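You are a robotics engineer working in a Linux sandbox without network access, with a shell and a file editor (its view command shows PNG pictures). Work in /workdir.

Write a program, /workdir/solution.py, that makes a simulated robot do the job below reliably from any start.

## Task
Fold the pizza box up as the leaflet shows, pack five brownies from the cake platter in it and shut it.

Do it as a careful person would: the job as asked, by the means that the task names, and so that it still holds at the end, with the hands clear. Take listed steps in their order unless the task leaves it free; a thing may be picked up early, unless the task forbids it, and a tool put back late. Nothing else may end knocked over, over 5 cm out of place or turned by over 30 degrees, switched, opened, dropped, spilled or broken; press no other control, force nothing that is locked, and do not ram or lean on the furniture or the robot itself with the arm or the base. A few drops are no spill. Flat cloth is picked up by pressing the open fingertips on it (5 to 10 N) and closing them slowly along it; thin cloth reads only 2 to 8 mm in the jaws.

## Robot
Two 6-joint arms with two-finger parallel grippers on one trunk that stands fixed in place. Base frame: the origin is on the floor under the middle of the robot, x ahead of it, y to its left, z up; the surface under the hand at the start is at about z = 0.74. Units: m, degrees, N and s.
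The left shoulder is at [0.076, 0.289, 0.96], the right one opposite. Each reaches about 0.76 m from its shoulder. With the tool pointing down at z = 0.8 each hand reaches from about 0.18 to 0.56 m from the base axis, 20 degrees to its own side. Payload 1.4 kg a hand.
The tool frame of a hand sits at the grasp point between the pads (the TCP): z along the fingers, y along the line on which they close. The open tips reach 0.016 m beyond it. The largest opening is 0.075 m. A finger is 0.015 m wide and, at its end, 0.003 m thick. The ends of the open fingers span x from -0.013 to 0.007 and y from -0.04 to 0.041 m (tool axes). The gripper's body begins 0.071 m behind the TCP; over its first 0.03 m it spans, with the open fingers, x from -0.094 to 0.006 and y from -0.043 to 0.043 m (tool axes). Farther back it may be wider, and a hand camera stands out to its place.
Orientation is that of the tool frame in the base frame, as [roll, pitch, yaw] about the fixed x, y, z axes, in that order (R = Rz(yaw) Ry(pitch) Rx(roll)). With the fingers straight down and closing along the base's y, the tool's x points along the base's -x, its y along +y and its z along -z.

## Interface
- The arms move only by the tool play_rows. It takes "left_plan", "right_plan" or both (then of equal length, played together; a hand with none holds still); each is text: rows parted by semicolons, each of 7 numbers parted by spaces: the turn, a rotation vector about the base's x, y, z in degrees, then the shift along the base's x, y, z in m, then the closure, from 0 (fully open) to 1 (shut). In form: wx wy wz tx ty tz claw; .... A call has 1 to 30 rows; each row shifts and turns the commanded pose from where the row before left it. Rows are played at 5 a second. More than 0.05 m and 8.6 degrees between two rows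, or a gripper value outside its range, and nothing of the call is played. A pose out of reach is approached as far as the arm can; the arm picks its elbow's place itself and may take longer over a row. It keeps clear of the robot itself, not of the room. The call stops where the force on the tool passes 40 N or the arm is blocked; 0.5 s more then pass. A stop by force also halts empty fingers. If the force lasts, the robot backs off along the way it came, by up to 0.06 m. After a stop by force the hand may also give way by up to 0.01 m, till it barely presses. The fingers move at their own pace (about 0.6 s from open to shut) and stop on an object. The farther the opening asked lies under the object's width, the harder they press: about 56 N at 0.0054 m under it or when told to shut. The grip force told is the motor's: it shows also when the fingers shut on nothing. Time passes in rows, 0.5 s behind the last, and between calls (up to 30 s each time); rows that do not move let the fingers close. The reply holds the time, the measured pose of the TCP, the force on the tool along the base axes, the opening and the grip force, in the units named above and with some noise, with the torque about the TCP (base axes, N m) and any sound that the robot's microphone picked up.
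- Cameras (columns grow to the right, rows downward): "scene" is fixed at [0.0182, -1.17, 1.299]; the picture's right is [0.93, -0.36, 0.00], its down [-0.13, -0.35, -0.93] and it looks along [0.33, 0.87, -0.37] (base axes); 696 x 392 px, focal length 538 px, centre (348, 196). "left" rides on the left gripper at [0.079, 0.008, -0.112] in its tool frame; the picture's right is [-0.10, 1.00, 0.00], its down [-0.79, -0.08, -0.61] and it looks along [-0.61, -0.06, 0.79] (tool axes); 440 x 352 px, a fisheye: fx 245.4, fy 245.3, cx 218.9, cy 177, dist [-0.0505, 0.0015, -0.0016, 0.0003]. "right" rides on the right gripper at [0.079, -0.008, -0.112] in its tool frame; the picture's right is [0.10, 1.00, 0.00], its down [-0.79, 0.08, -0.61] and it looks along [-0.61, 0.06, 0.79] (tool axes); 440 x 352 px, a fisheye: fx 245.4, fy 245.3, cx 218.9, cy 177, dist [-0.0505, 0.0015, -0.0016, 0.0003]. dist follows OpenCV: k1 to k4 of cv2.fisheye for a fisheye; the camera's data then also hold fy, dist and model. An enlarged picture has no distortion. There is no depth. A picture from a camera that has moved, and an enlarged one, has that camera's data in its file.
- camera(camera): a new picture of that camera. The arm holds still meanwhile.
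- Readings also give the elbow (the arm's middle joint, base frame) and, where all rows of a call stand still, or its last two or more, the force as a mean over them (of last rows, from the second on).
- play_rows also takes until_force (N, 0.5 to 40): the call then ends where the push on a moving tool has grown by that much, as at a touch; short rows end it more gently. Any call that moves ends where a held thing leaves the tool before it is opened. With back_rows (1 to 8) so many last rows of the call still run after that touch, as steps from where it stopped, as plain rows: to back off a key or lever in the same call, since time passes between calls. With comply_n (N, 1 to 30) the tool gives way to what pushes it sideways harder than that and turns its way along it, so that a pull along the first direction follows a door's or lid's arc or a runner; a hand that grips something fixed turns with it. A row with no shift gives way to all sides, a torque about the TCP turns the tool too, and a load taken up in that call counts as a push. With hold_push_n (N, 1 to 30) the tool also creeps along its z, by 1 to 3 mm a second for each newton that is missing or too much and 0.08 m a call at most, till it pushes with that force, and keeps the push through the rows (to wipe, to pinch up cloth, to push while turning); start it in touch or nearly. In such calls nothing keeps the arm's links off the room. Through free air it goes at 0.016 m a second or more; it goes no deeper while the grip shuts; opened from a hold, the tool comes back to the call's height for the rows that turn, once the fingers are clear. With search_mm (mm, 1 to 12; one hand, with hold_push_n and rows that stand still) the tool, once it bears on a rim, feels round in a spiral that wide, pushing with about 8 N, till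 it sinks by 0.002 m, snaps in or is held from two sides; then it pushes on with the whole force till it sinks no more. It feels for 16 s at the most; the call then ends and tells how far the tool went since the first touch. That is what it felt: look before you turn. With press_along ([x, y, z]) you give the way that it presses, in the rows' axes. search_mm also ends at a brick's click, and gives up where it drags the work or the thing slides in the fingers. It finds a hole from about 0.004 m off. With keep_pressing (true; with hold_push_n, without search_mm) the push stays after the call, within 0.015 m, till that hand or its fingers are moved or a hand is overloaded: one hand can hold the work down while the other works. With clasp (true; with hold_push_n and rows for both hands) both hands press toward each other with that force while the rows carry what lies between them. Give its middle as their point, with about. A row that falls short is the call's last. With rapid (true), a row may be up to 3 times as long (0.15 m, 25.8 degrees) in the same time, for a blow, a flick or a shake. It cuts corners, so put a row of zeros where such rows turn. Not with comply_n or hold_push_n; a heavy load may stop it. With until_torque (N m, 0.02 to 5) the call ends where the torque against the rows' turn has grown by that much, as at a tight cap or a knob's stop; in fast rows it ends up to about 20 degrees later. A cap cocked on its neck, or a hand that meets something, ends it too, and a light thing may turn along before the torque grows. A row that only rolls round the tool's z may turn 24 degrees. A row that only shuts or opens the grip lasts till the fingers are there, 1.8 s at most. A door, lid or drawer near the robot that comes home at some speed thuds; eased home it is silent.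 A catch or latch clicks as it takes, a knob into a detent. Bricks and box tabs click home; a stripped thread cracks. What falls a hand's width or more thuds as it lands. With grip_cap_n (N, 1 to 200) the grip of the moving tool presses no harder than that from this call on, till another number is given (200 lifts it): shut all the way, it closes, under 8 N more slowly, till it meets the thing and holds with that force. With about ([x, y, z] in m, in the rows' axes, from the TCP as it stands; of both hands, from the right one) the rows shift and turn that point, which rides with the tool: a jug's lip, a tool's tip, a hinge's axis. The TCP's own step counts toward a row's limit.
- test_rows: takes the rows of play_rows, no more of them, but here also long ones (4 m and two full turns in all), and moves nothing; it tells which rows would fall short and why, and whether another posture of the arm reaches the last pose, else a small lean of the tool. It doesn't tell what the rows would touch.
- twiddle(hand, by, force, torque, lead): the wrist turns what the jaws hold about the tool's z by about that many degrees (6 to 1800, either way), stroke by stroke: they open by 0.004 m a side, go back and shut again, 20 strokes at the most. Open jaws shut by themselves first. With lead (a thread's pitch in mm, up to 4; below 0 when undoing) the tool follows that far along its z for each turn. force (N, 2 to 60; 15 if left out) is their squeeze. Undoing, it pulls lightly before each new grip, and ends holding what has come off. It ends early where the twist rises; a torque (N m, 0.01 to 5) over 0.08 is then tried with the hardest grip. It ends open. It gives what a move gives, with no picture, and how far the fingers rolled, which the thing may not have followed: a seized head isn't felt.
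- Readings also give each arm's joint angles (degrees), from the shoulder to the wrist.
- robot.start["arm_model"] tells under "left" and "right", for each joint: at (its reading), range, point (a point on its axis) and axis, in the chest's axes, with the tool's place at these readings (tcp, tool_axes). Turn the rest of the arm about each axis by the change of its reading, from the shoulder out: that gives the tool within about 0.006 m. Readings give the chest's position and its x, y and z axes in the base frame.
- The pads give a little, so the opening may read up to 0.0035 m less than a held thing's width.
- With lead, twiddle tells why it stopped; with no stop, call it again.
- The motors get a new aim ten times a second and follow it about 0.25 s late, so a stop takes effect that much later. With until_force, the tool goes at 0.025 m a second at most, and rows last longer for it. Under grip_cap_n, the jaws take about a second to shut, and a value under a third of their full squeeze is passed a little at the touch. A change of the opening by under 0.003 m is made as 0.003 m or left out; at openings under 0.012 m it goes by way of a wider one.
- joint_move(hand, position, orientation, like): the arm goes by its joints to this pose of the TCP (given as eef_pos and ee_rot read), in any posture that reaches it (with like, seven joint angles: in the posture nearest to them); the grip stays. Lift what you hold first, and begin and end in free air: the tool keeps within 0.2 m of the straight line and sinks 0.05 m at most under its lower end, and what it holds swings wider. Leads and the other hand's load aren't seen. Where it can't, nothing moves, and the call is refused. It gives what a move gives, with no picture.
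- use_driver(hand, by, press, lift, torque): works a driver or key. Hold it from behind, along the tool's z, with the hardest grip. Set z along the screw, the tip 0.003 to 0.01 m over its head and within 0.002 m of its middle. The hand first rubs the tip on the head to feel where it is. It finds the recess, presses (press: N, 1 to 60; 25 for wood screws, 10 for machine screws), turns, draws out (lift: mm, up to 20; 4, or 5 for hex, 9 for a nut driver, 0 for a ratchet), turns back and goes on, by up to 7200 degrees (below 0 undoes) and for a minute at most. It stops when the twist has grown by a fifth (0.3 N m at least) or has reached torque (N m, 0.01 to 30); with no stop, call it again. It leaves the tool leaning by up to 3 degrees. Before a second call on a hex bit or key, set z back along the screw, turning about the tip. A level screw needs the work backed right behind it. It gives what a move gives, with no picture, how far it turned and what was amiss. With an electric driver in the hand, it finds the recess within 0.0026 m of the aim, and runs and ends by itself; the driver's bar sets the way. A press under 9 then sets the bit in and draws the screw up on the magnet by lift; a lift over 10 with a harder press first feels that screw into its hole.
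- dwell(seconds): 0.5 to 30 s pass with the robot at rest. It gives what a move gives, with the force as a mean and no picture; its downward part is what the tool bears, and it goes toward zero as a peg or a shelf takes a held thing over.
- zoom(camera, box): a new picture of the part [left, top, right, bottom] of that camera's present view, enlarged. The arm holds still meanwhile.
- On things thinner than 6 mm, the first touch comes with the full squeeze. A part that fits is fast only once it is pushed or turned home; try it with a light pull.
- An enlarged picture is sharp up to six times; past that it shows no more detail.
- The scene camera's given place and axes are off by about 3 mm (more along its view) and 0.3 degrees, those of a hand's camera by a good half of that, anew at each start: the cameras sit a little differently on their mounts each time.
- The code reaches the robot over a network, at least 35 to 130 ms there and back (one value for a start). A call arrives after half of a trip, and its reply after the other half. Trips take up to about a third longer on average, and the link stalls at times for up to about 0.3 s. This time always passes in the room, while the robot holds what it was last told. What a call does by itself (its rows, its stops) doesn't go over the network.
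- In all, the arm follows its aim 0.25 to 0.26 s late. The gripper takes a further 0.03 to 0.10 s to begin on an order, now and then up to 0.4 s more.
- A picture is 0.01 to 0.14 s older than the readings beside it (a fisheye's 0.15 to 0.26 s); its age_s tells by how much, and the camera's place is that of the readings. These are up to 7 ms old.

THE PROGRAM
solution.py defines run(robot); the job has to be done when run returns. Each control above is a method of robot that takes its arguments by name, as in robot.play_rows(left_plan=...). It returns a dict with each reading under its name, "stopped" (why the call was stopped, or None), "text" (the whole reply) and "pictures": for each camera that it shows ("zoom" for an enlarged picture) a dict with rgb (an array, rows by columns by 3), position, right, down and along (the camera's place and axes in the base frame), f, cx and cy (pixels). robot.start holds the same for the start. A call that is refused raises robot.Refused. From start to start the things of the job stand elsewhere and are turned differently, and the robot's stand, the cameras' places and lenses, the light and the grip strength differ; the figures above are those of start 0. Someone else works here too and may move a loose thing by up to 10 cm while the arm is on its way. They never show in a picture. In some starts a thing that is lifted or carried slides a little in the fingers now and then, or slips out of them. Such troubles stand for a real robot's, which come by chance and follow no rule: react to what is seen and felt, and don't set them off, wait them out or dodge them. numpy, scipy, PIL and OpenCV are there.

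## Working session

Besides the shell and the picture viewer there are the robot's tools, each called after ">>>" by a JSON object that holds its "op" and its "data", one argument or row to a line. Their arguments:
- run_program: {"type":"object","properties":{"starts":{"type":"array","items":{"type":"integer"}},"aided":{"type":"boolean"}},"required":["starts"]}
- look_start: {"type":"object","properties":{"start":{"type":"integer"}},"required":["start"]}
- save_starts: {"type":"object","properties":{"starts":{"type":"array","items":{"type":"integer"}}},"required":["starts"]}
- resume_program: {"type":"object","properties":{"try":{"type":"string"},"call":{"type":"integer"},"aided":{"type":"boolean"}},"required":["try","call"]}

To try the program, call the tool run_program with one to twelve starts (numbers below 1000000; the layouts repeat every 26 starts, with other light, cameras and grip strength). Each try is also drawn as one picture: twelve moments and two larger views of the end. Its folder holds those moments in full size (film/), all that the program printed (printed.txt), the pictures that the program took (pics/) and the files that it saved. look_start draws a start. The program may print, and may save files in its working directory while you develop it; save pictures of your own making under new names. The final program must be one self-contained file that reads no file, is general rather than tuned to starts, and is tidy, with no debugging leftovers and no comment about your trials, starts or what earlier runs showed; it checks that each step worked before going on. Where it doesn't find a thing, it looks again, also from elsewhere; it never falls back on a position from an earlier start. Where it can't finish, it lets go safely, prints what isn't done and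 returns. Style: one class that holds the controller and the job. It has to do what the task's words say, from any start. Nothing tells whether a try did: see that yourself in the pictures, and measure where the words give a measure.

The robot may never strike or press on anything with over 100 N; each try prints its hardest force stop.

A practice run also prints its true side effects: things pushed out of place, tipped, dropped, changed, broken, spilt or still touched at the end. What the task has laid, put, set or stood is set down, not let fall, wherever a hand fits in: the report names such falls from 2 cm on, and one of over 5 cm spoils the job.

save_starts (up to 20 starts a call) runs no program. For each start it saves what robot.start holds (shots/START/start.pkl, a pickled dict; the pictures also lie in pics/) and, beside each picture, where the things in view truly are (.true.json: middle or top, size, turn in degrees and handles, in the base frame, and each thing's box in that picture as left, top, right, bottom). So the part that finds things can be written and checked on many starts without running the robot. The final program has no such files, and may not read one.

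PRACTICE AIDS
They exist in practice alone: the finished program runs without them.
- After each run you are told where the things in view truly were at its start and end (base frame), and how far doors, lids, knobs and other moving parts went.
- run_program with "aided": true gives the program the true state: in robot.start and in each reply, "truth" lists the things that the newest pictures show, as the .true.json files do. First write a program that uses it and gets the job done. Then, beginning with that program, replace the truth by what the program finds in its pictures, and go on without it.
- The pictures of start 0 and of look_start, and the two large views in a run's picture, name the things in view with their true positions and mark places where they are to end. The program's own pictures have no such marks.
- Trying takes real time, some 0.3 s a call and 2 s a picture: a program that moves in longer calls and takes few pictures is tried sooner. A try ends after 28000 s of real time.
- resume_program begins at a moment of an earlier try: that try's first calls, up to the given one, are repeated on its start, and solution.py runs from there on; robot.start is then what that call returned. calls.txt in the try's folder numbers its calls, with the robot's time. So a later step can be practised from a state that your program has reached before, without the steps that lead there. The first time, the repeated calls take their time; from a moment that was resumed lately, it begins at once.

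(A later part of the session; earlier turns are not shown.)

View /workdir/runs/003_start0/leaf.png

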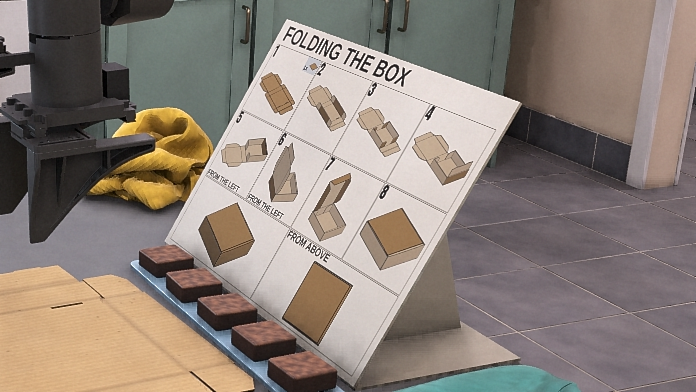

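```bash
cd /workdir; cat > solution.py <<'EOF'
from PIL import Image
import pickle
def run(robot):
    Z=[]
    for x in range(380,600,100):
        for y in range(20,250,55):
            Z.append(robot.zoom(camera='scene',box=[x,y,x+116,y+65])['pictures']['zoom'])
    for x in range(230,460,110):
        for y in range(140,350,62):
            Z.append(robot.zoom(camera='scene',box=[x,y,x+116,y+65])['pictures']['zoom'])
    pickle.dump(Z,open('Z.pkl','wb'))
EOF
```

```text
(no output)
```

>>> {"op": "run_program", "data": {
  "starts": [13]
}}

```text
start 13: the program ran to its end; ended at 2 s after 27 calls; force stops 0; side effects: none; picture: runs/004_start13/film.png
truly, at the start (base frame, m): pizza box middle [0.476, -0.11, 0.741], turned 174.0 degrees; brownie middle [0.716, -0.172, 0.757], turned -88.0 degrees; pizza box inside top [0.475, -0.112, 0.743], turned 174.0 degrees; brownie middle [0.714, -0.017, 0.757], turned -92.0 degrees; brownie middle [0.715, -0.25, 0.757], turned -87.0 degrees; brownie middle [0.716, 0.06, 0.757], turned -87.0 degrees; brownie middle [0.715, -0.095, 0.757], turned -91.0 degrees; pizza box right back ear middle [0.342, -0.224, 0.741], turned to 0.0 degrees (shut 90.0, open 0.0); pizza box right side middle [0.354, -0.098, 0.741], turned to 0.0 degrees (shut 90.0, open 0.0); pizza box right lid wing middle [0.339, -0.351, 0.741], turned to 0.0 degrees (shut 90.0, open 0.0); pizza box back wall middle [0.463, -0.237, 0.741], turned to -0.0 degrees (shut 90.0, open 0.0); pizza box right front ear middle [0.367, 0.029, 0.741], turned to -0.0 degrees (shut 90.0, open 0.0); pizza box lid middle [0.451, -0.358, 0.741], turned to 0.0 degrees (shut 90.0, open 0.0); pizza box inner wall middle [0.494, 0.074, 0.741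], turned to 0.0 degrees (shut 90.0, open 0.0); pizza box wall top middle [0.491, 0.045, 0.741], turned to -0.0 degrees (shut 90.0, open 0.0); pizza box front wall middle [0.488, 0.017, 0.741], turned to -0.0 degrees (shut 90.0, open 0.0)
truly, at the end (base frame, m): pizza box middle [0.476, -0.11, 0.741], turned 174.0 degrees; brownie middle [0.716, -0.172, 0.757], turned -88.0 degrees; pizza box inside top [0.475, -0.112, 0.743], turned 174.0 degrees; brownie middle [0.714, -0.017, 0.757], turned -92.0 degrees; brownie middle [0.715, -0.25, 0.757], turned -87.0 degrees; brownie middle [0.716, 0.06, 0.757], turned -87.0 degrees; brownie middle [0.715, -0.095, 0.757], turned -91.0 degrees; pizza box right back ear middle [0.342, -0.224, 0.741], turned to 0.0 degrees (shut 90.0, open 0.0); pizza box right side middle [0.354, -0.098, 0.741], turned to 0.0 degrees (shut 90.0, open 0.0); pizza box right lid wing middle [0.339, -0.351, 0.741], turned to 0.0 degrees (shut 90.0, open 0.0); pizza box back wall middle [0.463, -0.237, 0.741], turned to -0.0 degrees (shut 90.0, open 0.0); pizza box right front ear middle [0.367, 0.029, 0.741], turned to -0.0 degrees (shut 90.0, open 0.0); pizza box lid middle [0.451, -0.358, 0.741], turned to 0.0 degrees (shut 90.0, open 0.0); pizza box inner wall middle [0.494, 0.074, 0.741], turned to 0.0 degrees (shut 90.0, open 0.0); pizza box wall top middle [0.491, 0.045, 0.741], turned to -0.0 degrees (shut 90.0, open 0.0); pizza box front wall middle [0.488, 0.017, 0.741], turned to -0.0 degrees (shut 90.0, open 0.0)
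truly, parts that move: pizza box right back ear turns from 90 (shut) to 0 (open) degrees: 0 at the start, 0 to 0 on the way, 0 at the end; pizza box right side turns from 90 (shut) to 0 (open) degrees: 0 at the start, 0 to 0 on the way, 0 at the end; pizza box right lid wing turns from 90 (shut) to 0 (open) degrees: 0 at the start, 0 to 0 on the way, 0 at the end; pizza box back wall turns from 90 (shut) to 0 (open) degrees: -0 at the start, -0 to -0 on the way, -0 at the end; pizza box right front ear turns from 90 (shut) to 0 (open) degrees: -0 at the start, -0 to -0 on the way, -0 at the end; pizza box lid turns from 90 (shut) to 0 (open) degrees: 0 at the start, 0 to 0 on the way, 0 at the end; pizza box inner wall turns from 90 (shut) to 0 (open) degrees: 0 at the start, 0 to 0 on the way, 0 at the end; pizza box wall top turns from 90 (shut) to 0 (open) degrees: -0 at the start, -0 to -0 on the way, -0 at the end
```

View /workdir/shots/13/pics/000_scene.png

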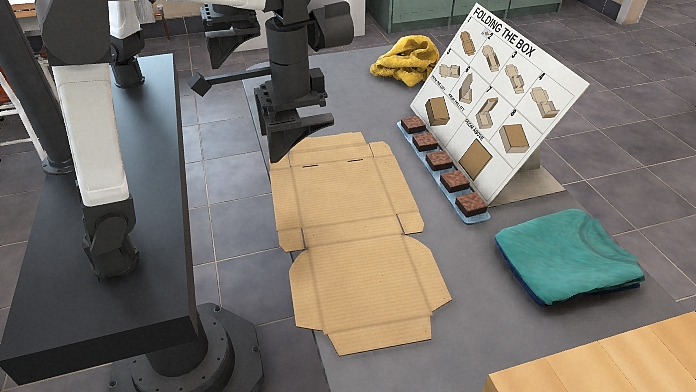

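```bash
cd /workdir; mkdir -p dev; cat > dev/stitch.py <<'EOF'
import pickle,numpy as np,cv2
from PIL import Image
Z=pickle.load(open('runs/004_start13/Z.pkl','rb'))
S=6
big=np.zeros((392*S,696*S,3),np.uint8)
f0=None
import json
c=json.load(open('shots/13/pics/000_scene.json'))
for z in Z:
    k=c['f']*S/z['f']
    M=np.array([[k,0,c['cx']*S-k*z['cx']],[0,k,c['cy']*S-k*z['cy']]])
    w=cv2.warpAffine(z['rgb'],M,(696*S,392*S),flags=cv2.INTER_CUBIC); m=cv2.warpAffine(np.ones(z['rgb'].shape[:2],np.uint8)*255,M,(696*S,392*S))
    m=cv2.erode(m,np.ones((5,5)))>250
    big[m]=w[m]
src=np.float32([[476,2],[589,85],[489,205],[410,108]])*S
dst=np.float32([[0,0],[1500,0],[1500,1150],[0,1150]])
Image.fromarray(cv2.warpPerspective(big,cv2.getPerspectiveTransform(src,dst),(1500,1150),flags=cv2.INTER_CUBIC)).save('/tmp/leaf.png')
# top view in box frame: u along long axis (+ toward front wall), v toward far side
yaw=np.radians(174-180); C=np.array([0.476,-0.11]); 
ex=np.array([np.cos(yaw),np.sin(yaw)]); ey=np.array([-np.sin(yaw),np.cos(yaw)])
k=2500
U,V=np.meshgrid(np.arange(1650),np.arange(850))
by=0.24-U/k; bx=0.17-V/k
P=np.stack([C[0]+bx*ex[0]+by*ey[0],C[1]+bx*ex[1]+by*ey[1],0*bx+0.743],-1)-np.array(c['position'])
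x=P@np.array(c['right']);y=P@np.array(c['down']);z=P@np.array(c['along'])
im=cv2.remap(big,np.float32((c['f']*x/z+c['cx'])*S),np.float32((c['f']*y/z+c['cy'])*S),cv2.INTER_CUBIC)
for t in np.arange(-0.4,0.25,0.05):
    u=int((0.24-t)*k); cv2.line(im,(u,0),(u,15),(255,0,0),1); cv2.putText(im,'%.2f'%t,(u-15,30),0,0.5,(255,255,0))
for t in np.arange(-0.15,0.16,0.05):
    u=int((0.17-t)*k); cv2.line(im,(0,u),(15,u),(255,0,0),1); cv2.putText(im,'%.2f'%t,(18,u+5),0,0.5,(255,255,0))
Image.fromarray(im).save('/tmp/top.png')
EOF
python3 dev/stitch.py
```

```text
(no output)
```

View /tmp/leaf.png

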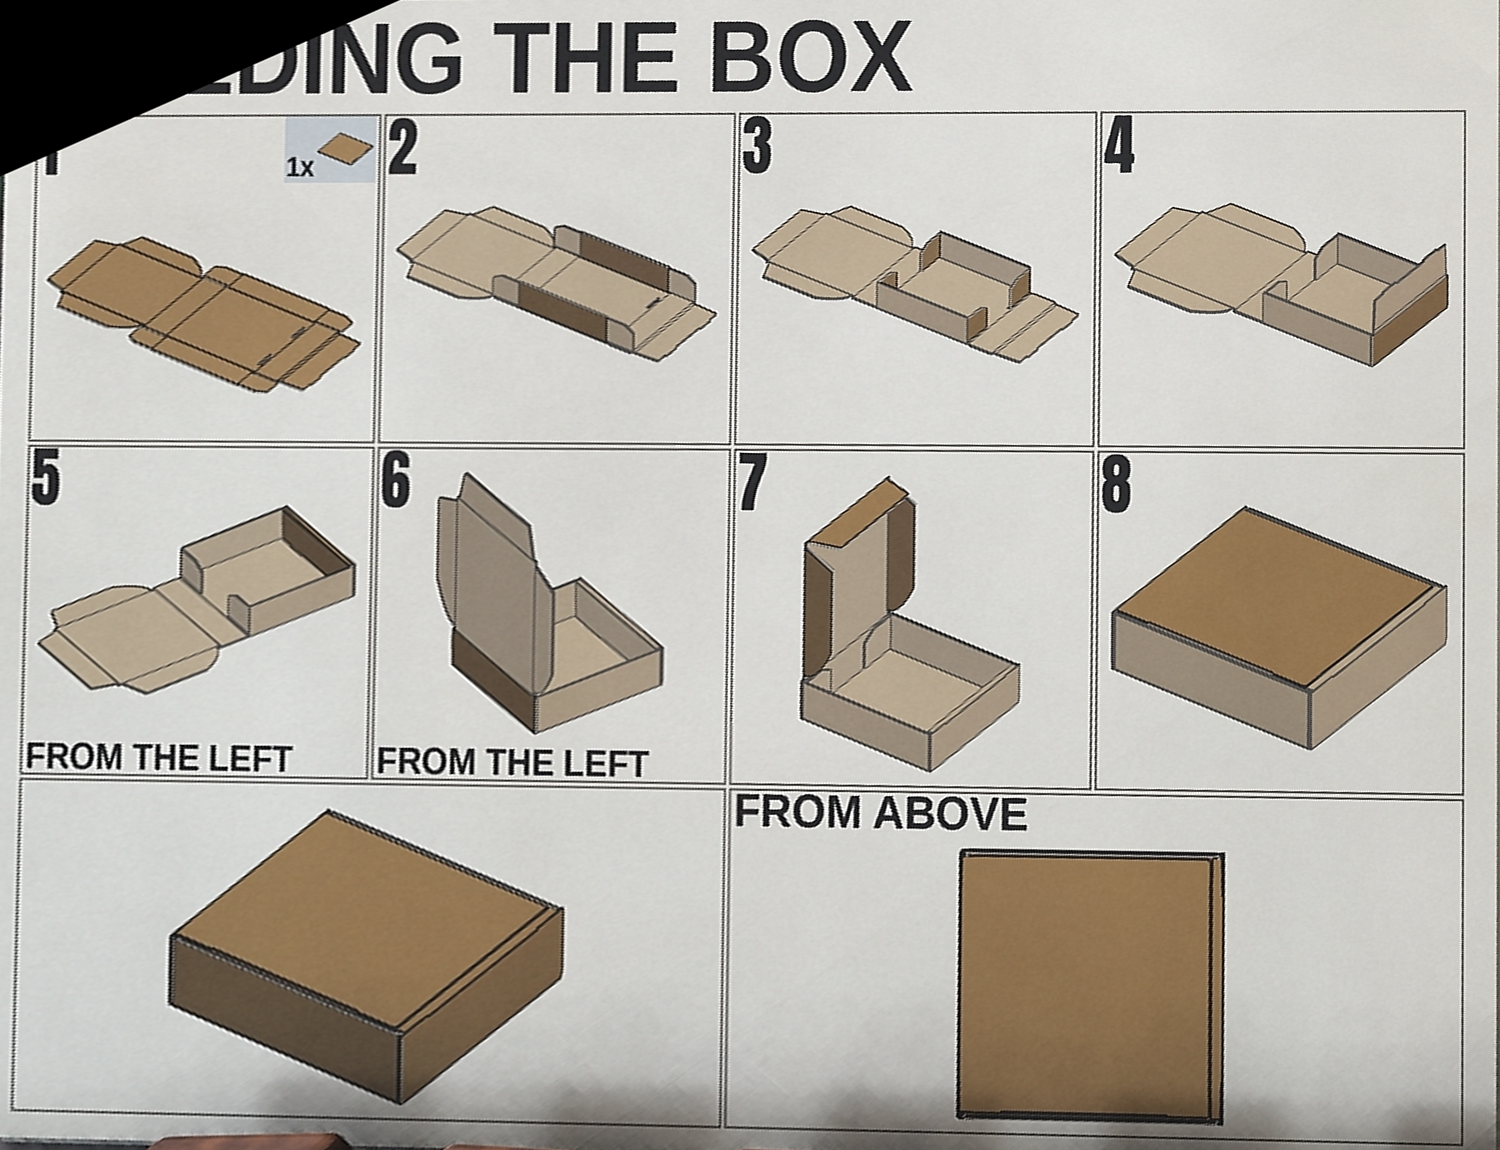

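View /tmp/top.png

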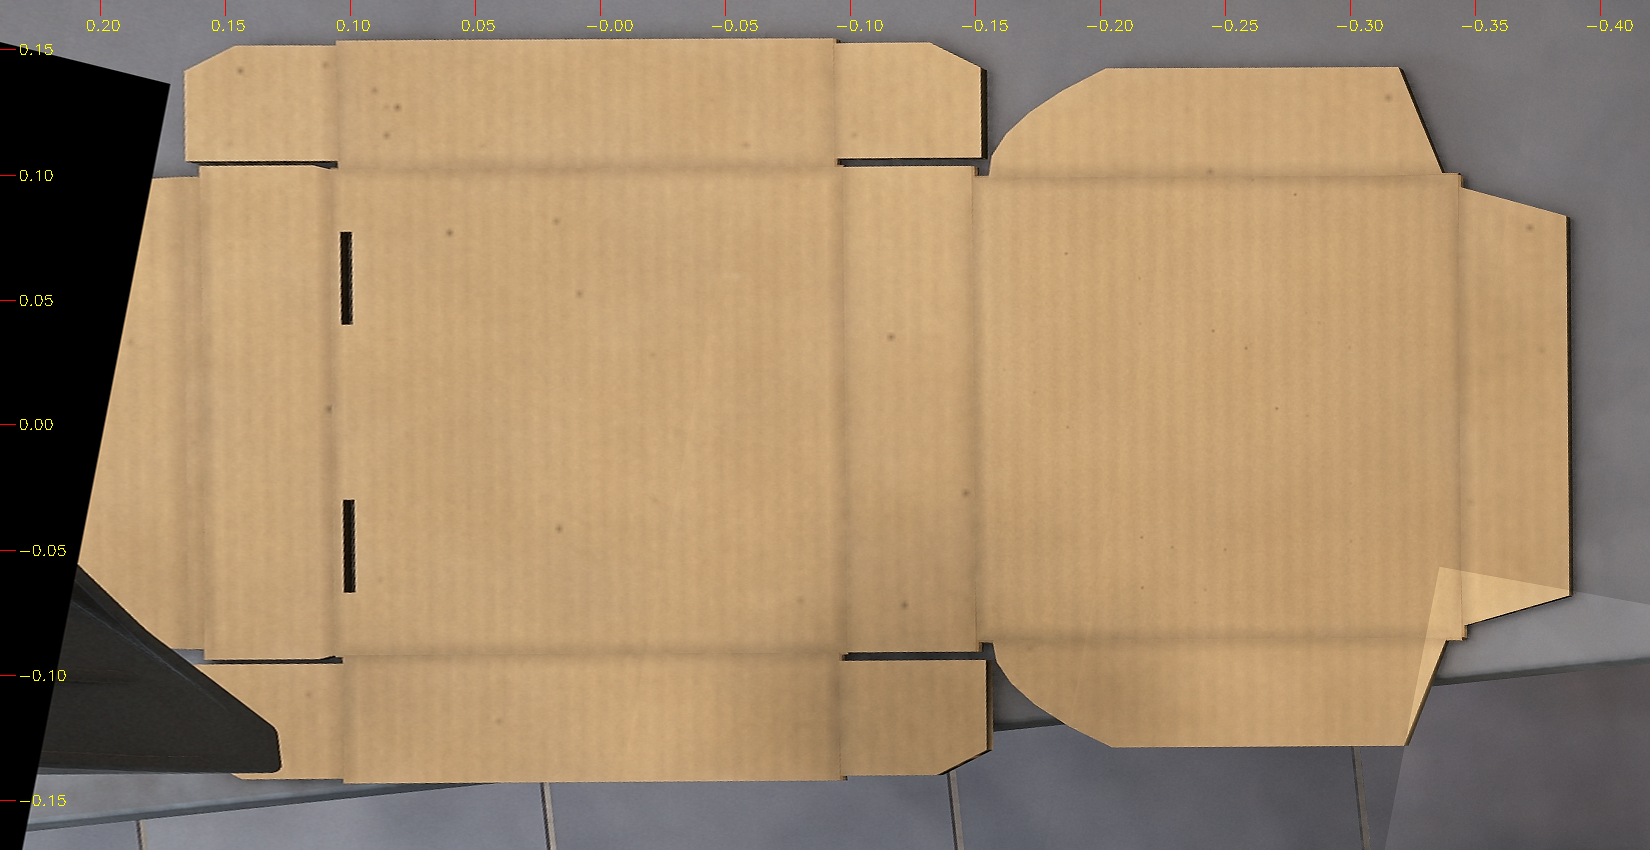

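```bash
cd /workdir; cp /tmp/leaf.png dev/leaflet.png; cp /tmp/top.png dev/top.png; python3 -c "
import importlib,pkgutil
print([m.name for m in pkgutil.iter_modules() if 'site-packages' in str(m.module_finder)])"; which gcc g++ cc
cat > solution.py <<'EOF'
import numpy as np, pickle, time
def run(robot):
    L=[]
    def rows(r,n): return ';'.join([' '.join('%.5f'%v for v in r)]*n)
    def go(tag,**k):
        t=time.time()
        r=robot.play_rows(**k); L.append(r)
        print(tag,r['time_s'],r['left_eef_pos'],r['left_ee_rot'],r['left_contact_force'],r['right_eef_pos'],r['right_ee_rot'],r['right_contact_force'],r['stopped'],list(r.get('pictures',{})),round(time.time()-t,2))
        return r
    r=go('zero',left_plan=rows([0,0,0,0,0,0,0],2),right_plan=rows([0,0,0,0,0,0,0],2))
    print(r['text']); print(list(r))
    go('zero',left_plan=rows([0,0,0,0,0,0,0],2),right_plan=rows([0,0,0,0,0,0,0],2))
    go('x+.1',left_plan=rows([0,0,0,0.02,0,0,0],5),right_plan=rows([0,0,0,0.02,0,0,0],5))
    go('zero',left_plan=rows([0,0,0,0,0,0,0],2),right_plan=rows([0,0,0,0,0,0,0],2))
    go('z-.1',left_plan=rows([0,0,0,0,0,-0.02,0],5),right_plan=rows([0,0,0,0,0,-0.02,0],5))
    go('zero',left_plan=rows([0,0,0,0,0,0,0],2),right_plan=rows([0,0,0,0,0,0,0],2))
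    for i in range(4): go('z+.002',left_plan=rows([0,0,0,0,0,0.002,0],1),right_plan=rows([0,0,0,0,0,0.002,0],1))
    for i in range(4): go('y+.002',left_plan=rows([0,0,0,0,0.002,0,0],1),right_plan=rows([0,0,0,0,0.002,0,0],1))
    for i in range(4): go('y-.002',left_plan=rows([0,0,0,0,-0.002,0,0],1),right_plan=rows([0,0,0,0,-0.002,0,0],1))
    go('z+.1',left_plan=rows([0,0,0,0,0,0.02,0],5),right_plan=rows([0,0,0,0,0,0.02,0],5))
    go('x-.1',left_plan=rows([0,0,0,-0.02,0,0,0],5),right_plan=rows([0,0,0,-0.02,0,0,0],5))
    r=robot.test_rows(left_plan=rows([0,0,0,0.2,0,0,0],3)); print(r)
    r=robot.camera(camera='left'); print(list(r),r['text'])
    Z=[]
    Z.append(robot.zoom(camera='scene',box=[240,60,380,200])['pictures']['zoom'])
    go('turn',right_plan=rows([0,0,-8,0,0,0,0],9))
    Z.append(robot.zoom(camera='scene',box=[240,60,380,200])['pictures']['zoom'])
    go('shut',right_plan=rows([0,0,0,0,0,0,1],3))
    Z.append(robot.zoom(camera='scene',box=[240,60,380,200])['pictures']['zoom'])
    pickle.dump((L,Z),open('Z.pkl','wb'))
EOF
```

```text
['OpenGL', 'PIL', 'absl', 'etils', 'fsspec', 'glfw', 'importlib_resources', 'mujoco', 'numpy', 'scipy', 'typing_extensions', 'zipp']which: no gcc in (/usr/local/sbin:/usr/local/bin:/usr/sbin:/usr/bin:/sbin:/bin)
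which: no g++ in (/usr/local/sbin:/usr/local/bin:/usr/sbin:/usr/bin:/sbin:/bin)
which: no cc in (/usr/local/sbin:/usr/local/bin:/usr/sbin:/usr/bin:/sbin:/bin)
```

>>> {"op": "run_program", "data": {
  "starts": [0],
  "aided": true
}}

```text
start 0: the program ran to its end; ended at 25 s after 27 calls; force stops 0; side effects: none; picture: runs/005_start0/film.png
truly, at the start (base frame, m): pizza box middle [0.428, -0.04, 0.741], turned -177.0 degrees; brownie middle [0.615, -0.2, 0.757], turned -87.0 degrees; pizza box inside top [0.428, -0.041, 0.743], turned -177.0 degrees; brownie middle [0.616, -0.122, 0.757], turned -88.0 degrees; brownie middle [0.614, 0.033, 0.757], turned -92.0 degrees; brownie middle [0.616, 0.11, 0.757], turned -87.0 degrees; brownie middle [0.615, -0.045, 0.757], turned -91.0 degrees; pizza box right front ear middle [0.299, 0.081, 0.741], turned to -0.0 degrees (shut 90.0, open 0.0); pizza box right back ear middle [0.313, -0.173, 0.741], turned to 0.0 degrees (shut 90.0, open 0.0); pizza box right lid wing middle [0.33, -0.298, 0.741], turned to 0.0 degrees (shut 90.0, open 0.0); pizza box back wall middle [0.435, -0.167, 0.741], turned to -0.0 degrees (shut 90.0, open 0.0); pizza box front wall middle [0.421, 0.088, 0.741], turned to -0.0 degrees (shut 90.0, open 0.0); pizza box wall top middle [0.42, 0.116, 0.741], turned to -0.0 degrees (shut 90.0, open 0.0); pizza box inner wall middle [0.418, 0.145, 0.741], turned to 0.0 degrees (shut 90.0, open 0.0); pizza box lid middle [0.441, -0.289, 0.741], turned to 0.0 degrees (shut 90.0, open 0.0); pizza box right side middle [0.306, -0.046, 0.741], turned to 0.0 degrees (shut 90.0, open 0.0)
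truly, at the end (base frame, m): pizza box middle [0.428, -0.04, 0.741], turned -177.0 degrees; brownie middle [0.615, -0.2, 0.757], turned -87.0 degrees; pizza box inside top [0.428, -0.041, 0.743], turned -177.0 degrees; brownie middle [0.616, -0.122, 0.757], turned -88.0 degrees; brownie middle [0.614, 0.033, 0.757], turned -92.0 degrees; brownie middle [0.616, 0.11, 0.757], turned -87.0 degrees; brownie middle [0.615, -0.045, 0.757], turned -91.0 degrees; pizza box right front ear middle [0.299, 0.081, 0.741], turned to -0.0 degrees (shut 90.0, open 0.0); pizza box right back ear middle [0.313, -0.173, 0.741], turned to 0.0 degrees (shut 90.0, open 0.0); pizza box front wall middle [0.421, 0.088, 0.741], turned to -0.0 degrees (shut 90.0, open 0.0); pizza box wall top middle [0.42, 0.116, 0.741], turned to -0.0 degrees (shut 90.0, open 0.0); pizza box right lid wing middle [0.33, -0.298, 0.741], turned to 0.0 degrees (shut 90.0, open 0.0); pizza box inner wall middle [0.418, 0.145, 0.741], turned to 0.0 degrees (shut 90.0, open 0.0); pizza box back wall middle [0.435, -0.167, 0.741], turned to -0.0 degrees (shut 90.0, open 0.0); pizza box right side middle [0.306, -0.046, 0.741], turned to 0.0 degrees (shut 90.0, open 0.0); pizza box lid middle [0.441, -0.289, 0.741], turned to 0.0 degrees (shut 90.0, open 0.0)
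truly, parts that move: pizza box right front ear turns from 90 (shut) to 0 (open) degrees: -0 at the start, -0 to -0 on the way, -0 at the end; pizza box right back ear turns from 90 (shut) to 0 (open) degrees: 0 at the start, 0 to 0 on the way, 0 at the end; pizza box right lid wing turns from 90 (shut) to 0 (open) degrees: 0 at the start, 0 to 0 on the way, 0 at the end; pizza box back wall turns from 90 (shut) to 0 (open) degrees: -0 at the start, -0 to -0 on the way, -0 at the end; pizza box front wall turns from 90 (shut) to 0 (open) degrees: -0 at the start, -0 to -0 on the way, -0 at the end; pizza box wall top turns from 90 (shut) to 0 (open) degrees: -0 at the start, -0 to -0 on the way, -0 at the end; pizza box inner wall turns from 90 (shut) to 0 (open) degrees: 0 at the start, 0 to 0 on the way, 0 at the end; pizza box lid turns from 90 (shut) to 0 (open) degrees: 0 at the start, 0 to 0 on the way, 0 at the end
02], 'yaw': -92.0, 'tilt': 0, 'foot_top_z': [0.747, 0.767]}, {'name': 'brownie', 'centre': [0.616, 0.11, 0.757], 'size': [0.048, 0.048, 0.02], 'yaw': -87.0, 'tilt': 0, 'foot_top_z': [0.747, 0.767]}, {'name': 'brownie', 'centre': [0.615, -0.045, 0.757], 'size': [0.048, 0.048, 0.02], 'yaw': -91.0, 'tilt': 0, 'foot_top_z': [0.747, 0.767]}, {'name': 'pizza box right front ear', 'centre': [0.299, 0.081, 0.741], 'handles': [[0.302, 0.104, 0.741]], 'moves': 'turns', 'axis': [1.0, 0.05, 0.0], 'pivot': [0.3, 0.052, 0.741], 'now': -0.0, 'shut_open': [90.0, 0.0]}, {'name': 'pizza box right back ear', 'centre': [0.313, -0.173, 0.741], 'handles': [[0.318, -0.194, 0.741]], 'moves': 'turns', 'axis': [-1.0, -0.05, 0.0], 'pivot': [0.311, -0.144, 0.741], 'now': 0.0, 'shut_open': [90.0, 0.0]}, {'name': 'pizza box front wall', 'centre': [0.421, 0.088, 0.741], 'moves': 'turns',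 'axis': [1.0, 0.05, 0.0], 'pivot': [0.423, 0.062, 0.741], 'now': -0.0, 'shut_open': [90.0, 0.0]}, {'name': 'pizza box right lid wing', 'centre': [0.33, -0.298, 0.741], 'handles': [[0.315, -0.31, 0.741]], 'moves': 'turns', 'axis': [-0.05, 1.0, 0.0], 'pivot': [0.35, -0.294, 0.741], 'now': 0.0, 'shut_open': [90.0, 0.0]}, {'name': 'pizza box wall top', 'centre': [0.42, 0.116, 0.741], 'moves': 'turns', 'axis': [1.0, 0.05, 0.0], 'pivot': [0.42, 0.113, 0.741], 'now': -0.0, 'shut_open': [90.0, 0.0]}, {'name': 'pizza box back wall', 'centre': [0.435, -0.167, 0.741], 'moves': 'turns', 'axis': [-1.0, -0.05, 0.0], 'pivot': [0.434, -0.141, 0.741], 'now': -0.0, 'shut_open': [90.0, 0.0]}, {'name': 'pizza box inner wall', 'centre': [0.418, 0.145, 0.741], 'handles': [[0.417, 0.162, 0.741]], 'moves': 'turns', 'axis': [1.0, 0.05, 0.0], 'pivot': [0.42, 0.12, 0.741], 'now': 0.0, 'shut_open': [90.0, 0.0]}, {'name': 'pizza box right side', 'centre': [0.306, -0.046, 0.741], 'moves': 'turns', 'axis': [-0.05, 1.0, 0.0], 'pivot': [0.332, -0.045, 0.741], 'now': 0.0, 'shut_open': [90.0, 0.0]}, {'name': 'pizza box lid', 'centre': [0.441, -0.289, 0.741], 'moves': 'turns', 'axis': [-1.0, -0.05, 0.0], 'pivot': [0.436, -0.192, 0.741], 'now': 0.0, 'shut_open': [90.0, 0.0]}], 'pictures': {}}
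['stopped', 'text', 'taken', 'truth', 'pictures'] taken
turn 23.2 [0.3218, 0.0886, 0.9548] [-179.8, -0.6, 179.5] [0.4, 0.0, 0.1] [0.337, -0.2017, 0.9609] [179.8, -0.3, 108.7] [0.9, 0.6, -0.6] None [] 5.37
shut 25.0 [0.3218, 0.0886, 0.9548] [-179.8, -0.6, 179.5] [1.9, -0.8, 0.7] [0.3364, -0.2015, 0.96] [179.8, -0.3, 108.2] [0.0, 0.1, -0.3] None [] 4.0
```

```bash
cd /workdir; cut -c1-420 runs/005_start0/printed.txt; python3 - <<'EOF'
import pickle,numpy as np
from PIL import Image
L,Z=pickle.load(open('/workdir/runs/005_start0/Z.pkl','rb'))
Image.fromarray(np.hstack([z['rgb'][:,:420] for z in Z])).resize((1890,588),Image.LANCZOS).save('/tmp/a.png')
import mujoco; print(mujoco.__version__)
EOF
```

```text
zero 1.0 [0.3204, 0.089, 0.9537] [-179.4, 0.0, 179.7] [0.5, -0.5, 0.3] [0.3375, -0.2038, 0.953] [179.5, 0.1, 179.9] [-0.1, 0.4, 0.4] None [] 2.79
time_s: 1.0
left_eef_pos: [0.3204, 0.089, 0.9537]
left_ee_rot: [-179.4, 0.0, 179.7]
left_contact_force: [0.5, -0.5, 0.3]
left_mean force: [0.14, -0.05, -0.24]
left_ft_torque: [0.02, 0.01, 0.0]
left_grip_width: 0.0749
left_gripper_force: 0.1
left_joint angles: [34.6, 21.6, 0.0, 84.8, 73.3, 89.5, 34.2]
left_elbow: [0.1558, 0.2341, 1.2061]
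right_eef_pos: [0.3375, -0.2038, 0.953]
right_ee_rot: [179.5, 0.1, 179.9]
right_contact_force: [-0.1, 0.4, 0.4]
right_mean force: [0.14, 0.13, -0.01]
right_ft_torque: [-0.01, -0.03, 0.02]
right_grip_width: 0.0749
right_gripper_force: 0.0
right_joint angles: [16.4, 13.9, 0.0, 95.1, 70.8, 89.5, 16.5]
right_elbow: [0.14, -0.2759, 1.2161]
left joints allow a turn about the tool's z of: [160.0, -80.0]
right joints allow a turn about the tool's z of: [100.0, -140.0]
chest position: [0.0001, 0.0, 0.9598]
chest axes: [[1.0, 0.0, 0.0], [0.0, 1.0, 0.0], [0.0, 0.0, 1.0]]
['stopped', 'text', 'time_s', 'left_eef_pos', 'left_ee_rot', 'left_contact_force', 'left_mean force', 'left_ft_torque', 'left_grip_width', 'left_gripper_force', 'left_joint angles', 'left_elbow', 'right_eef_pos', 'right_ee_rot', 'right_contact_force', 'right_mean force', 'right_ft_torque', 'right_grip_width', 'right_gripper_force', 'right_joint angles', 'right_elbow', "left joints allow a turn about the tool's z of",
zero 2.0 [0.3204, 0.089, 0.9537] [-179.4, 0.0, 179.7] [0.4, 0.2, -0.1] [0.3375, -0.2038, 0.953] [179.5, 0.1, 179.9] [0.0, -0.3, 0.2] None [] 2.94
x+.1 3.6 [0.4184, 0.0895, 0.9553] [-179.3, 0.4, 179.8] [-3.3, 1.1, -1.7] [0.434, -0.2012, 0.954] [179.5, 0.4, 179.9] [-2.2, -0.8, -1.3] None [] 6.09
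zero 4.6 [0.4187, 0.0896, 0.9553] [-179.3, 0.5, 179.9] [-2.1, 0.9, -1.1] [0.4344, -0.2012, 0.9541] [179.4, 0.5, 179.9] [-1.5, -0.3, -0.2] None [] 2.15
z-.1 6.2 [0.4217, 0.0877, 0.8612] [-179.1, 0.8, 179.8] [0.6, -0.4, 0.8] [0.4388, -0.203, 0.861] [179.3, 1.0, 179.9] [0.0, 0.2, 0.9] None [] 3.19
zero 7.2 [0.4217, 0.0878, 0.8612] [-179.1, 0.8, 179.8] [-0.2, -0.3, 0.2] [0.4386, -0.2032, 0.8609] [179.3, 1.0, 179.9] [0.4, -0.2, 0.1] None [] 2.85
z+.002 8.0 [0.4217, 0.0879, 0.8612] [-179.1, 0.8, 179.8] [0.0, 0.3, 1.1] [0.4384, -0.2031, 0.8609] [179.3, 0.9, 179.9] [0.4, -0.2, -1.3] None [] 1.96
z+.002 8.8 [0.4212, 0.0882, 0.8609] [-179.2, 0.6, 179.8] [-2.1, 0.9, -0.5] [0.4378, -0.2033, 0.8609] [179.4, 0.8, 179.9] [-0.4, 0.1, 0.4] None [] 1.95
z+.002 9.7 [0.4208, 0.0886, 0.8611] [-179.3, 0.5, 179.8] [-0.9, -0.1, 0.5] [0.4369, -0.2033, 0.8613] [179.4, 0.6, 179.9] [-1.9, -0.4, 0.2] None [] 2.02
z+.002 10.5 [0.4201, 0.0887, 0.8613] [-179.4, 0.3, 179.8] [-2.0, 1.0, -0.3] [0.437, -0.2035, 0.862] [179.5, 0.4, 179.9] [-1.7, -0.1, -0.1] None [] 1.6
y+.002 11.4 [0.42, 0.0892, 0.8615] [-179.4, 0.3, 179.8] [-1.2, 0.1, 0.4] [0.4369, -0.2032, 0.8627] [179.4, 0.5, 180.0] [-0.8, -0.8, -0.3] None [] 2.01
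y+.002 12.2 [0.4214, 0.0912, 0.8617] [-179.4, 0.3, 179.8] [0.1, -0.5, -0.8] [0.4367, -0.2013, 0.8626] [179.4, 0.5, 180.0] [-1.6, -0.9, -1.3] None [] 3.54
y+.002 13.0 [0.4216, 0.0925, 0.8616] [-179.4, 0.3, 179.8] [1.4, -1.0, 0.0] [0.4369, -0.2, 0.8629] [179.4, 0.5, 180.0] [-1.8, -0.8, -0.2] None [] 1.86
y+.002 13.8 [0.4203, 0.0952, 0.8598] [-179.6, -0.1, 179.8] [-1.0, -0.4, 0.1] [0.4376, -0.1978, 0.8627] [179.4, 0.5, 180.0] [-1.7, -0.3, 0.0] None [] 1.9
y-.002 14.6 [0.4201, 0.0951, 0.8598] [-179.6, -0.2, 179.8] [-1.3, 0.9, -0.1] [0.4378, -0.198, 0.8628] [179.4, 0.5, 180.0] [-1.4, -0.9, 0.3] None [] 1.91
y-.002 15.4 [0.4197, 0.0938, 0.8599] [-179.6, -0.1, 179.7] [0.2, 0.2, 0.2] [0.4382, -0.1987, 0.8627] [179.4, 0.5, 179.9] [-1.0, -1.2, -0.3] None [] 1.77
y-.002 16.2 [0.4196, 0.093, 0.8606] [-179.6, -0.1, 179.6] [-1.4, 0.4, -0.7] [0.4381, -0.2002, 0.8628] [179.4, 0.4, 179.9] [-0.7, 0.0, 0.5] None [] 1.94
y-.002 17.0 [0.4207, 0.0915, 0.8624] [-179.5, 0.1, 179.6] [-2.2, 2.3, -0.5] [0.4384, -0.2013, 0.8628] [179.4, 0.5, 179.9] [1.0, 0.9, 0.3] None [] 1.86
z+.1 18.6 [0.4211, 0.0899, 0.959] [-179.3, 0.4, 179.5] [-2.8, 1.1, -1.1] [0.4377, -0.203, 0.9564] [179.7, -0.5, 179.9] [-1.7, -0.2, -0.7] None [] 4.26
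x-.1 20.4 [0.3227, 0.0883, 0.955] [-179.7, -0.5, 179.5] [2.0, -1.6, 0.8] [0.3384, -0.2062, 0.959] [179.6, -0.4, 180.0] [1.5, 0.9, 0.6] None [] 4.53
{'stopped': None, 'text': 'left hand would fall short: row 1, 2, 3 (row 1: joint 4 at its end (1 is at the shoulder); short by 0.096 m and 0.0 degrees; no clear posture reaches the last pose from here)', 'left hand would fall short': 'row 1, 2, 3 (row 1: joint 4 at its end (1 is at the shoulder); short by 0.096 m and 0.0 degrees; no clear posture reaches the last pose from here)', 'truth': [{'name': 'pizza box', 'cen
['stopped', 'text', 'taken', 'truth', 'pictures'] taken
turn 23.2 [0.3218, 0.0886, 0.9548] [-179.8, -0.6, 179.5] [0.4, 0.0, 0.1] [0.337, -0.2017, 0.9609] [179.8, -0.3, 108.7] [0.9, 0.6, -0.6] None [] 5.37
shut 25.0 [0.3218, 0.0886, 0.9548] [-179.8, -0.6, 179.5] [1.9, -0.8, 0.7] [0.3364, -0.2015, 0.96] [179.8, -0.3, 108.2] [0.0, 0.1, -0.3] None [] 4.0
3.10.0
```

View /tmp/a.png

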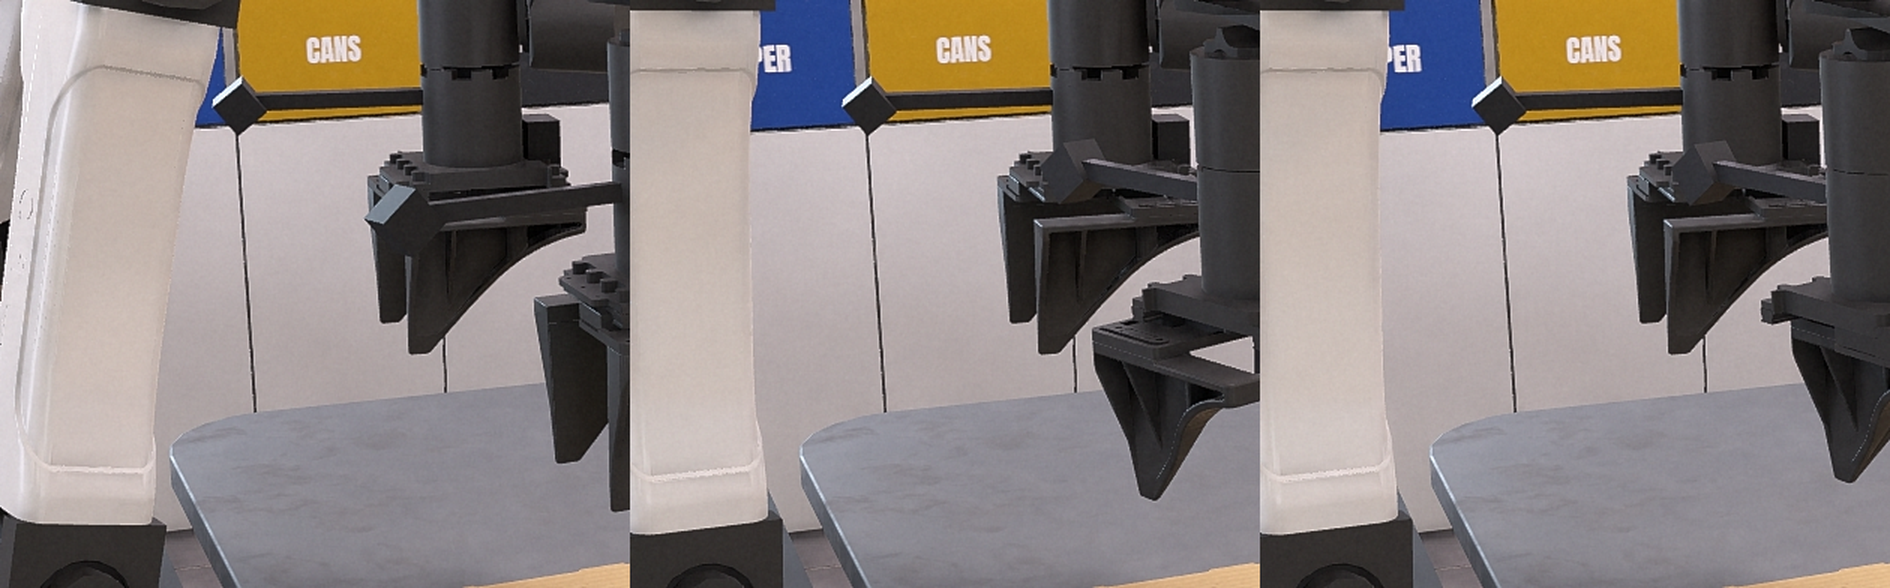

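```bash
cd /workdir; python3 - <<'EOF'
import json,numpy as np,collections,pickle
A=collections.defaultdict(list)
for s in range(26):
    T={}
    for c in ['scene','left','right']:
        for t in json.load(open(f'shots/{s}/pics/000_{c}.true.json'))['things']: T[t['name']]=t
    b=T['pizza box']
    # precise yaw from centres
    c=np.array(b['centre'])
    far=[T[k]['centre'] for k in T if k in('pizza box lid','pizza box lid flap')]
    yaw=np.radians(b['yaw']+180)
    if far:
        d=c-np.mean(far,0); yaw=np.arctan2(-d[0],d[1])
    R=np.array([[np.cos(yaw),-np.sin(yaw),0],[np.sin(yaw),np.cos(yaw),0],[0,0,1]])
    for k,t in T.items():
        if 'pivot' in t:
            h=(np.array(t['handles'][0])-c)@R if 'handles' in t else np.zeros(3)
            A[k].append(np.r_[(np.array(t['pivot'])-c)@R,(np.array(t['centre'])-c)@R,h,np.array(t['axis'])@R])
    d=pickle.load(open(f'shots/{s}/start.pkl','rb'))
    if s<26: print(s,d['chest position'],d['left_eef_pos'],d['left_ee_rot'],d['right_eef_pos'],d['right_ee_rot'],d['scene']['position'] if 'scene' in d else d['pictures']['scene']['position'],d['pictures']['scene']['f'],d['pictures']['left']['f'])
np.set_printoptions(precision=4,suppress=True,linewidth=200)
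for k,v in A.items(): print(k[10:].ljust(16),len(v),np.mean(v,0)[[0,1,3,4,6,7,9,10]])
EOF
```

```text
0 [0.0001, 0.0, 0.9598] [0.3204, 0.089, 0.9537] [-179.4, 0.0, 179.7] [0.3375, -0.2036, 0.953] [179.5, 0.1, 180.0] [ 0.0182 -1.17    1.299 ] 538.5 245.4
1 [0.0001, -0.0001, 0.9601] [0.3535, 0.1783, 0.9535] [179.8, 0.4, 179.9] [0.2942, -0.1578, 1.0064] [179.3, 0.2, -179.9] [ 0.1389 -0.6624  1.5692] 446.8 245.4
2 [-0.0002, 0.0, 0.9601] [0.2561, 0.0851, 1.01] [179.7, -0.9, 179.7] [0.2416, -0.4869, 1.0078] [-179.5, 0.1, 179.8] [-0.2266  1.088   1.7994] 538.5 245.4
3 [-0.0001, -0.0, 0.96] [0.3103, 0.1185, 0.953] [-179.5, -0.1, 179.7] [0.3268, -0.2207, 0.9531] [179.4, 0.3, -179.9] [-0.2195 -1.3347  1.8835] 538.5 245.4
4 [-0.0001, 0.0001, 0.96] [0.2754, 0.1862, 1.0088] [-179.5, -0.2, 179.9] [0.2877, -0.4259, 1.0064] [-179.4, -0.1, 179.8] [0.2031 0.7111 1.4399] 424.0 245.4
5 [-0.0, 0.0, 0.9601] [0.2524, 0.1018, 1.0101] [-179.3, -0.1, 179.8] [0.2964, -0.1516, 1.0099] [179.5, 0.0, -179.7] [-0.1615 -0.8774  1.6147] 538.5 245.4
6 [-0.0, -0.0001, 0.96] [0.2912, 0.4124, 0.9861] [179.6, -0.7, -179.9] [0.2987, -0.2566, 0.9843] [179.4, 0.2, -179.9] [-0.3549  0.618   1.8375] 538.5 245.4
7 [0.0001, -0.0, 0.9599] [0.3125, 0.2423, 1.0094] [179.9, 0.3, 180.0] [0.2573, -0.0932, 1.0096] [-179.8, 0.3, -179.7] [ 0.2531 -0.4741  1.5439] 431.3 245.4
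8 [0.0, -0.0002, 0.96] [0.2682, 0.056, 0.9533] [-180.0, 0.5, 179.8] [0.2764, -0.186, 1.0217] [179.4, 0.1, -179.8] [-0.0408 -0.5341  2.0279] 538.5 245.4
9 [0.0001, -0.0001, 0.9599] [0.2714, 0.193, 1.023] [-179.4, -0.1, 179.9] [0.2616, -0.0723, 0.991] [179.4, -0.2, -179.6] [ 0.1395 -0.6851  1.4073] 472.7 245.4
10 [-0.0001, -0.0001, 0.9601] [0.3498, 0.1829, 0.9532] [-179.4, 0.3, 179.9] [0.3071, -0.1297, 0.9865] [179.6, 0.1, -179.7] [ 0.1935 -0.7473  1.3394] 468.6 245.4
11 [0.0, -0.0, 0.9599] [0.2649, 0.0705, 1.0098] [-180.0, 0.6, 179.8] [0.3254, -0.2225, 1.0097] [179.5, 0.2, -180.0] [ 0.1009 -0.7824  1.3983] 449.8 245.4
12 [0.0, -0.0002, 0.9599] [0.2437, 0.484, 0.9878] [179.3, -0.2, -179.8] [0.2652, -0.0633, 0.9786] [179.0, 0.2, -179.8] [ 0.111  -0.6504  1.4274] 476.6 245.4
13 [-0.0001, 0.0, 0.9601] [0.2614, 0.0805, 1.002] [-179.6, 0.3, 179.8] [0.3262, -0.2213, 0.978] [179.5, 0.2, -179.9] [ 0.2666 -0.8694  1.4257] 476.7 245.4
14 [-0.0001, 0.0, 0.96] [0.2699, 0.0514, 0.9861] [179.9, 0.5, -180.0] [0.2764, -0.1863, 1.0163] [179.4, 0.1, -179.8] [ 0.1013 -0.6562  1.6095] 430.1 245.4
15 [-0.0001, -0.0002, 0.9599] [0.3062, 0.1368, 1.0101] [179.9, 0.6, 179.8] [0.2746, -0.4453, 1.0084] [-179.4, 0.0, 179.8] [0.0909 0.9538 1.5984] 538.5 245.4
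16 [0.0001, -0.0001, 0.96] [0.2905, 0.1636, 1.0041] [-179.4, 0.1, 179.9] [0.3139, -0.1108, 0.9532] [179.4, 0.0, -179.9] [ 0.058  -0.8868  1.7327] 538.5 245.4
17 [-0.0001, 0.0, 0.96] [0.3121, 0.1085, 0.988] [179.8, -0.9, 179.7] [0.3321, -0.212, 0.9524] [179.7, 0.0, -179.9] [ 0.1034 -0.7888  1.4244] 485.1 245.4
18 [0.0001, -0.0, 0.96] [0.3085, 0.1274, 0.9538] [-179.2, 0.3, 179.9] [0.3598, -0.1593, 0.9532] [179.6, -0.1, -179.8] [ 0.2261 -0.6472  1.4855] 416.3 245.4
19 [0.0001, 0.0, 0.9601] [0.2677, 0.058, 0.9757] [-180.0, 0.4, 179.8] [0.2893, -0.1649, 1.0113] [179.5, 0.0, -179.7] [-0.1795 -0.9852  1.6733] 538.5 245.4
20 [0.0003, 0.0, 0.96] [0.3014, 0.1468, 1.0097] [179.7, 0.4, 180.0] [0.2689, -0.4532, 1.0078] [-179.3, 0.1, 179.5] [0.2666 0.6346 1.4193] 445.2 245.4
21 [-0.0, 0.0002, 0.96] [0.2636, 0.0772, 1.01] [-179.8, 0.6, 179.8] [0.2807, -0.1802, 1.0096] [179.5, 0.2, -179.9] [0.317  0.4142 1.5649] 415.2 245.4
22 [-0.0001, 0.0, 0.9598] [0.2593, 0.0882, 1.0099] [-180.0, 0.4, 179.8] [0.2584, -0.4657, 1.0074] [-179.2, 0.1, 179.7] [-0.3975  1.4654  2.2023] 538.5 245.4
23 [0.0001, 0.0001, 0.9601] [0.2943, 0.1599, 1.0077] [179.7, 0.5, 179.7] [0.2574, -0.0933, 1.0147] [-179.8, 0.4, -179.8] [ 0.2367 -0.6975  1.4529] 441.8 245.4
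24 [-0.0, 0.0001, 0.9601] [0.2597, 0.088, 1.0092] [179.8, 0.5, 179.8] [0.2928, -0.1582, 1.0098] [179.5, 0.1, -179.7] [ 0.2626 -0.5532  1.6301] 423.5 245.4
25 [-0.0001, 0.0, 0.96] [0.3737, 0.4478, 0.9517] [179.2, 0.3, -179.7] [0.3059, -0.2483, 0.9523] [179.6, 0.2, -179.9] [-0.0898 -1.3118  2.0534] 538.5 245.4
right front ear  25 [-0.1228  0.098  -0.1221  0.1274 -0.1178  0.1501  1.0004 -0.0001]
right back ear   25 [-0.1227 -0.0983 -0.1219 -0.1268 -0.1177 -0.1487 -1.0003 -0.0002]
right lid wing   19 [-0.0918 -0.2493 -0.112  -0.2529 -0.1268 -0.2645  0.0001  1.0003]
back wall        25 [ 0.0001 -0.1016  0.0001 -0.1274  0.      0.     -1.0004  0.    ]
front wall       24 [ 0.      0.1015 -0.0001  0.1272  0.      0.      1.0002 -0.0002]
wall top         22 [-0.0001  0.1525  0.0001  0.1561  0.      0.      1.0001 -0.0002]
inner wall       21 [-0.0001  0.1593 -0.0001  0.1846 -0.0001  0.2016  0.9999 -0.0002]
lid              18 [ 0.     -0.1526  0.     -0.2492  0.      0.     -1.0007 -0.0001]
right side       24 [-0.0964 -0.0001 -0.1222 -0.0002  0.      0.     -0.0004  1.0005]
left front ear   5 [0.1228 0.0979 0.1217 0.1272 0.1116 0.15   1.0004 0.    ]
left back ear    8 [ 0.1226 -0.0982  0.1221 -0.127   0.112  -0.1489 -1.0008 -0.001 ]
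lid flap         8 [-0.     -0.3457 -0.     -0.3669  0.0003 -0.3807 -1.0006 -0.0006]
left lid wing    5 [ 0.0922 -0.2497  0.1122 -0.2526  0.1271 -0.2644  0.0014 -1.0024]
left side        5 [ 0.0964 -0.0002  0.122  -0.0001  0.      0.      0.0015 -1.0006]
```

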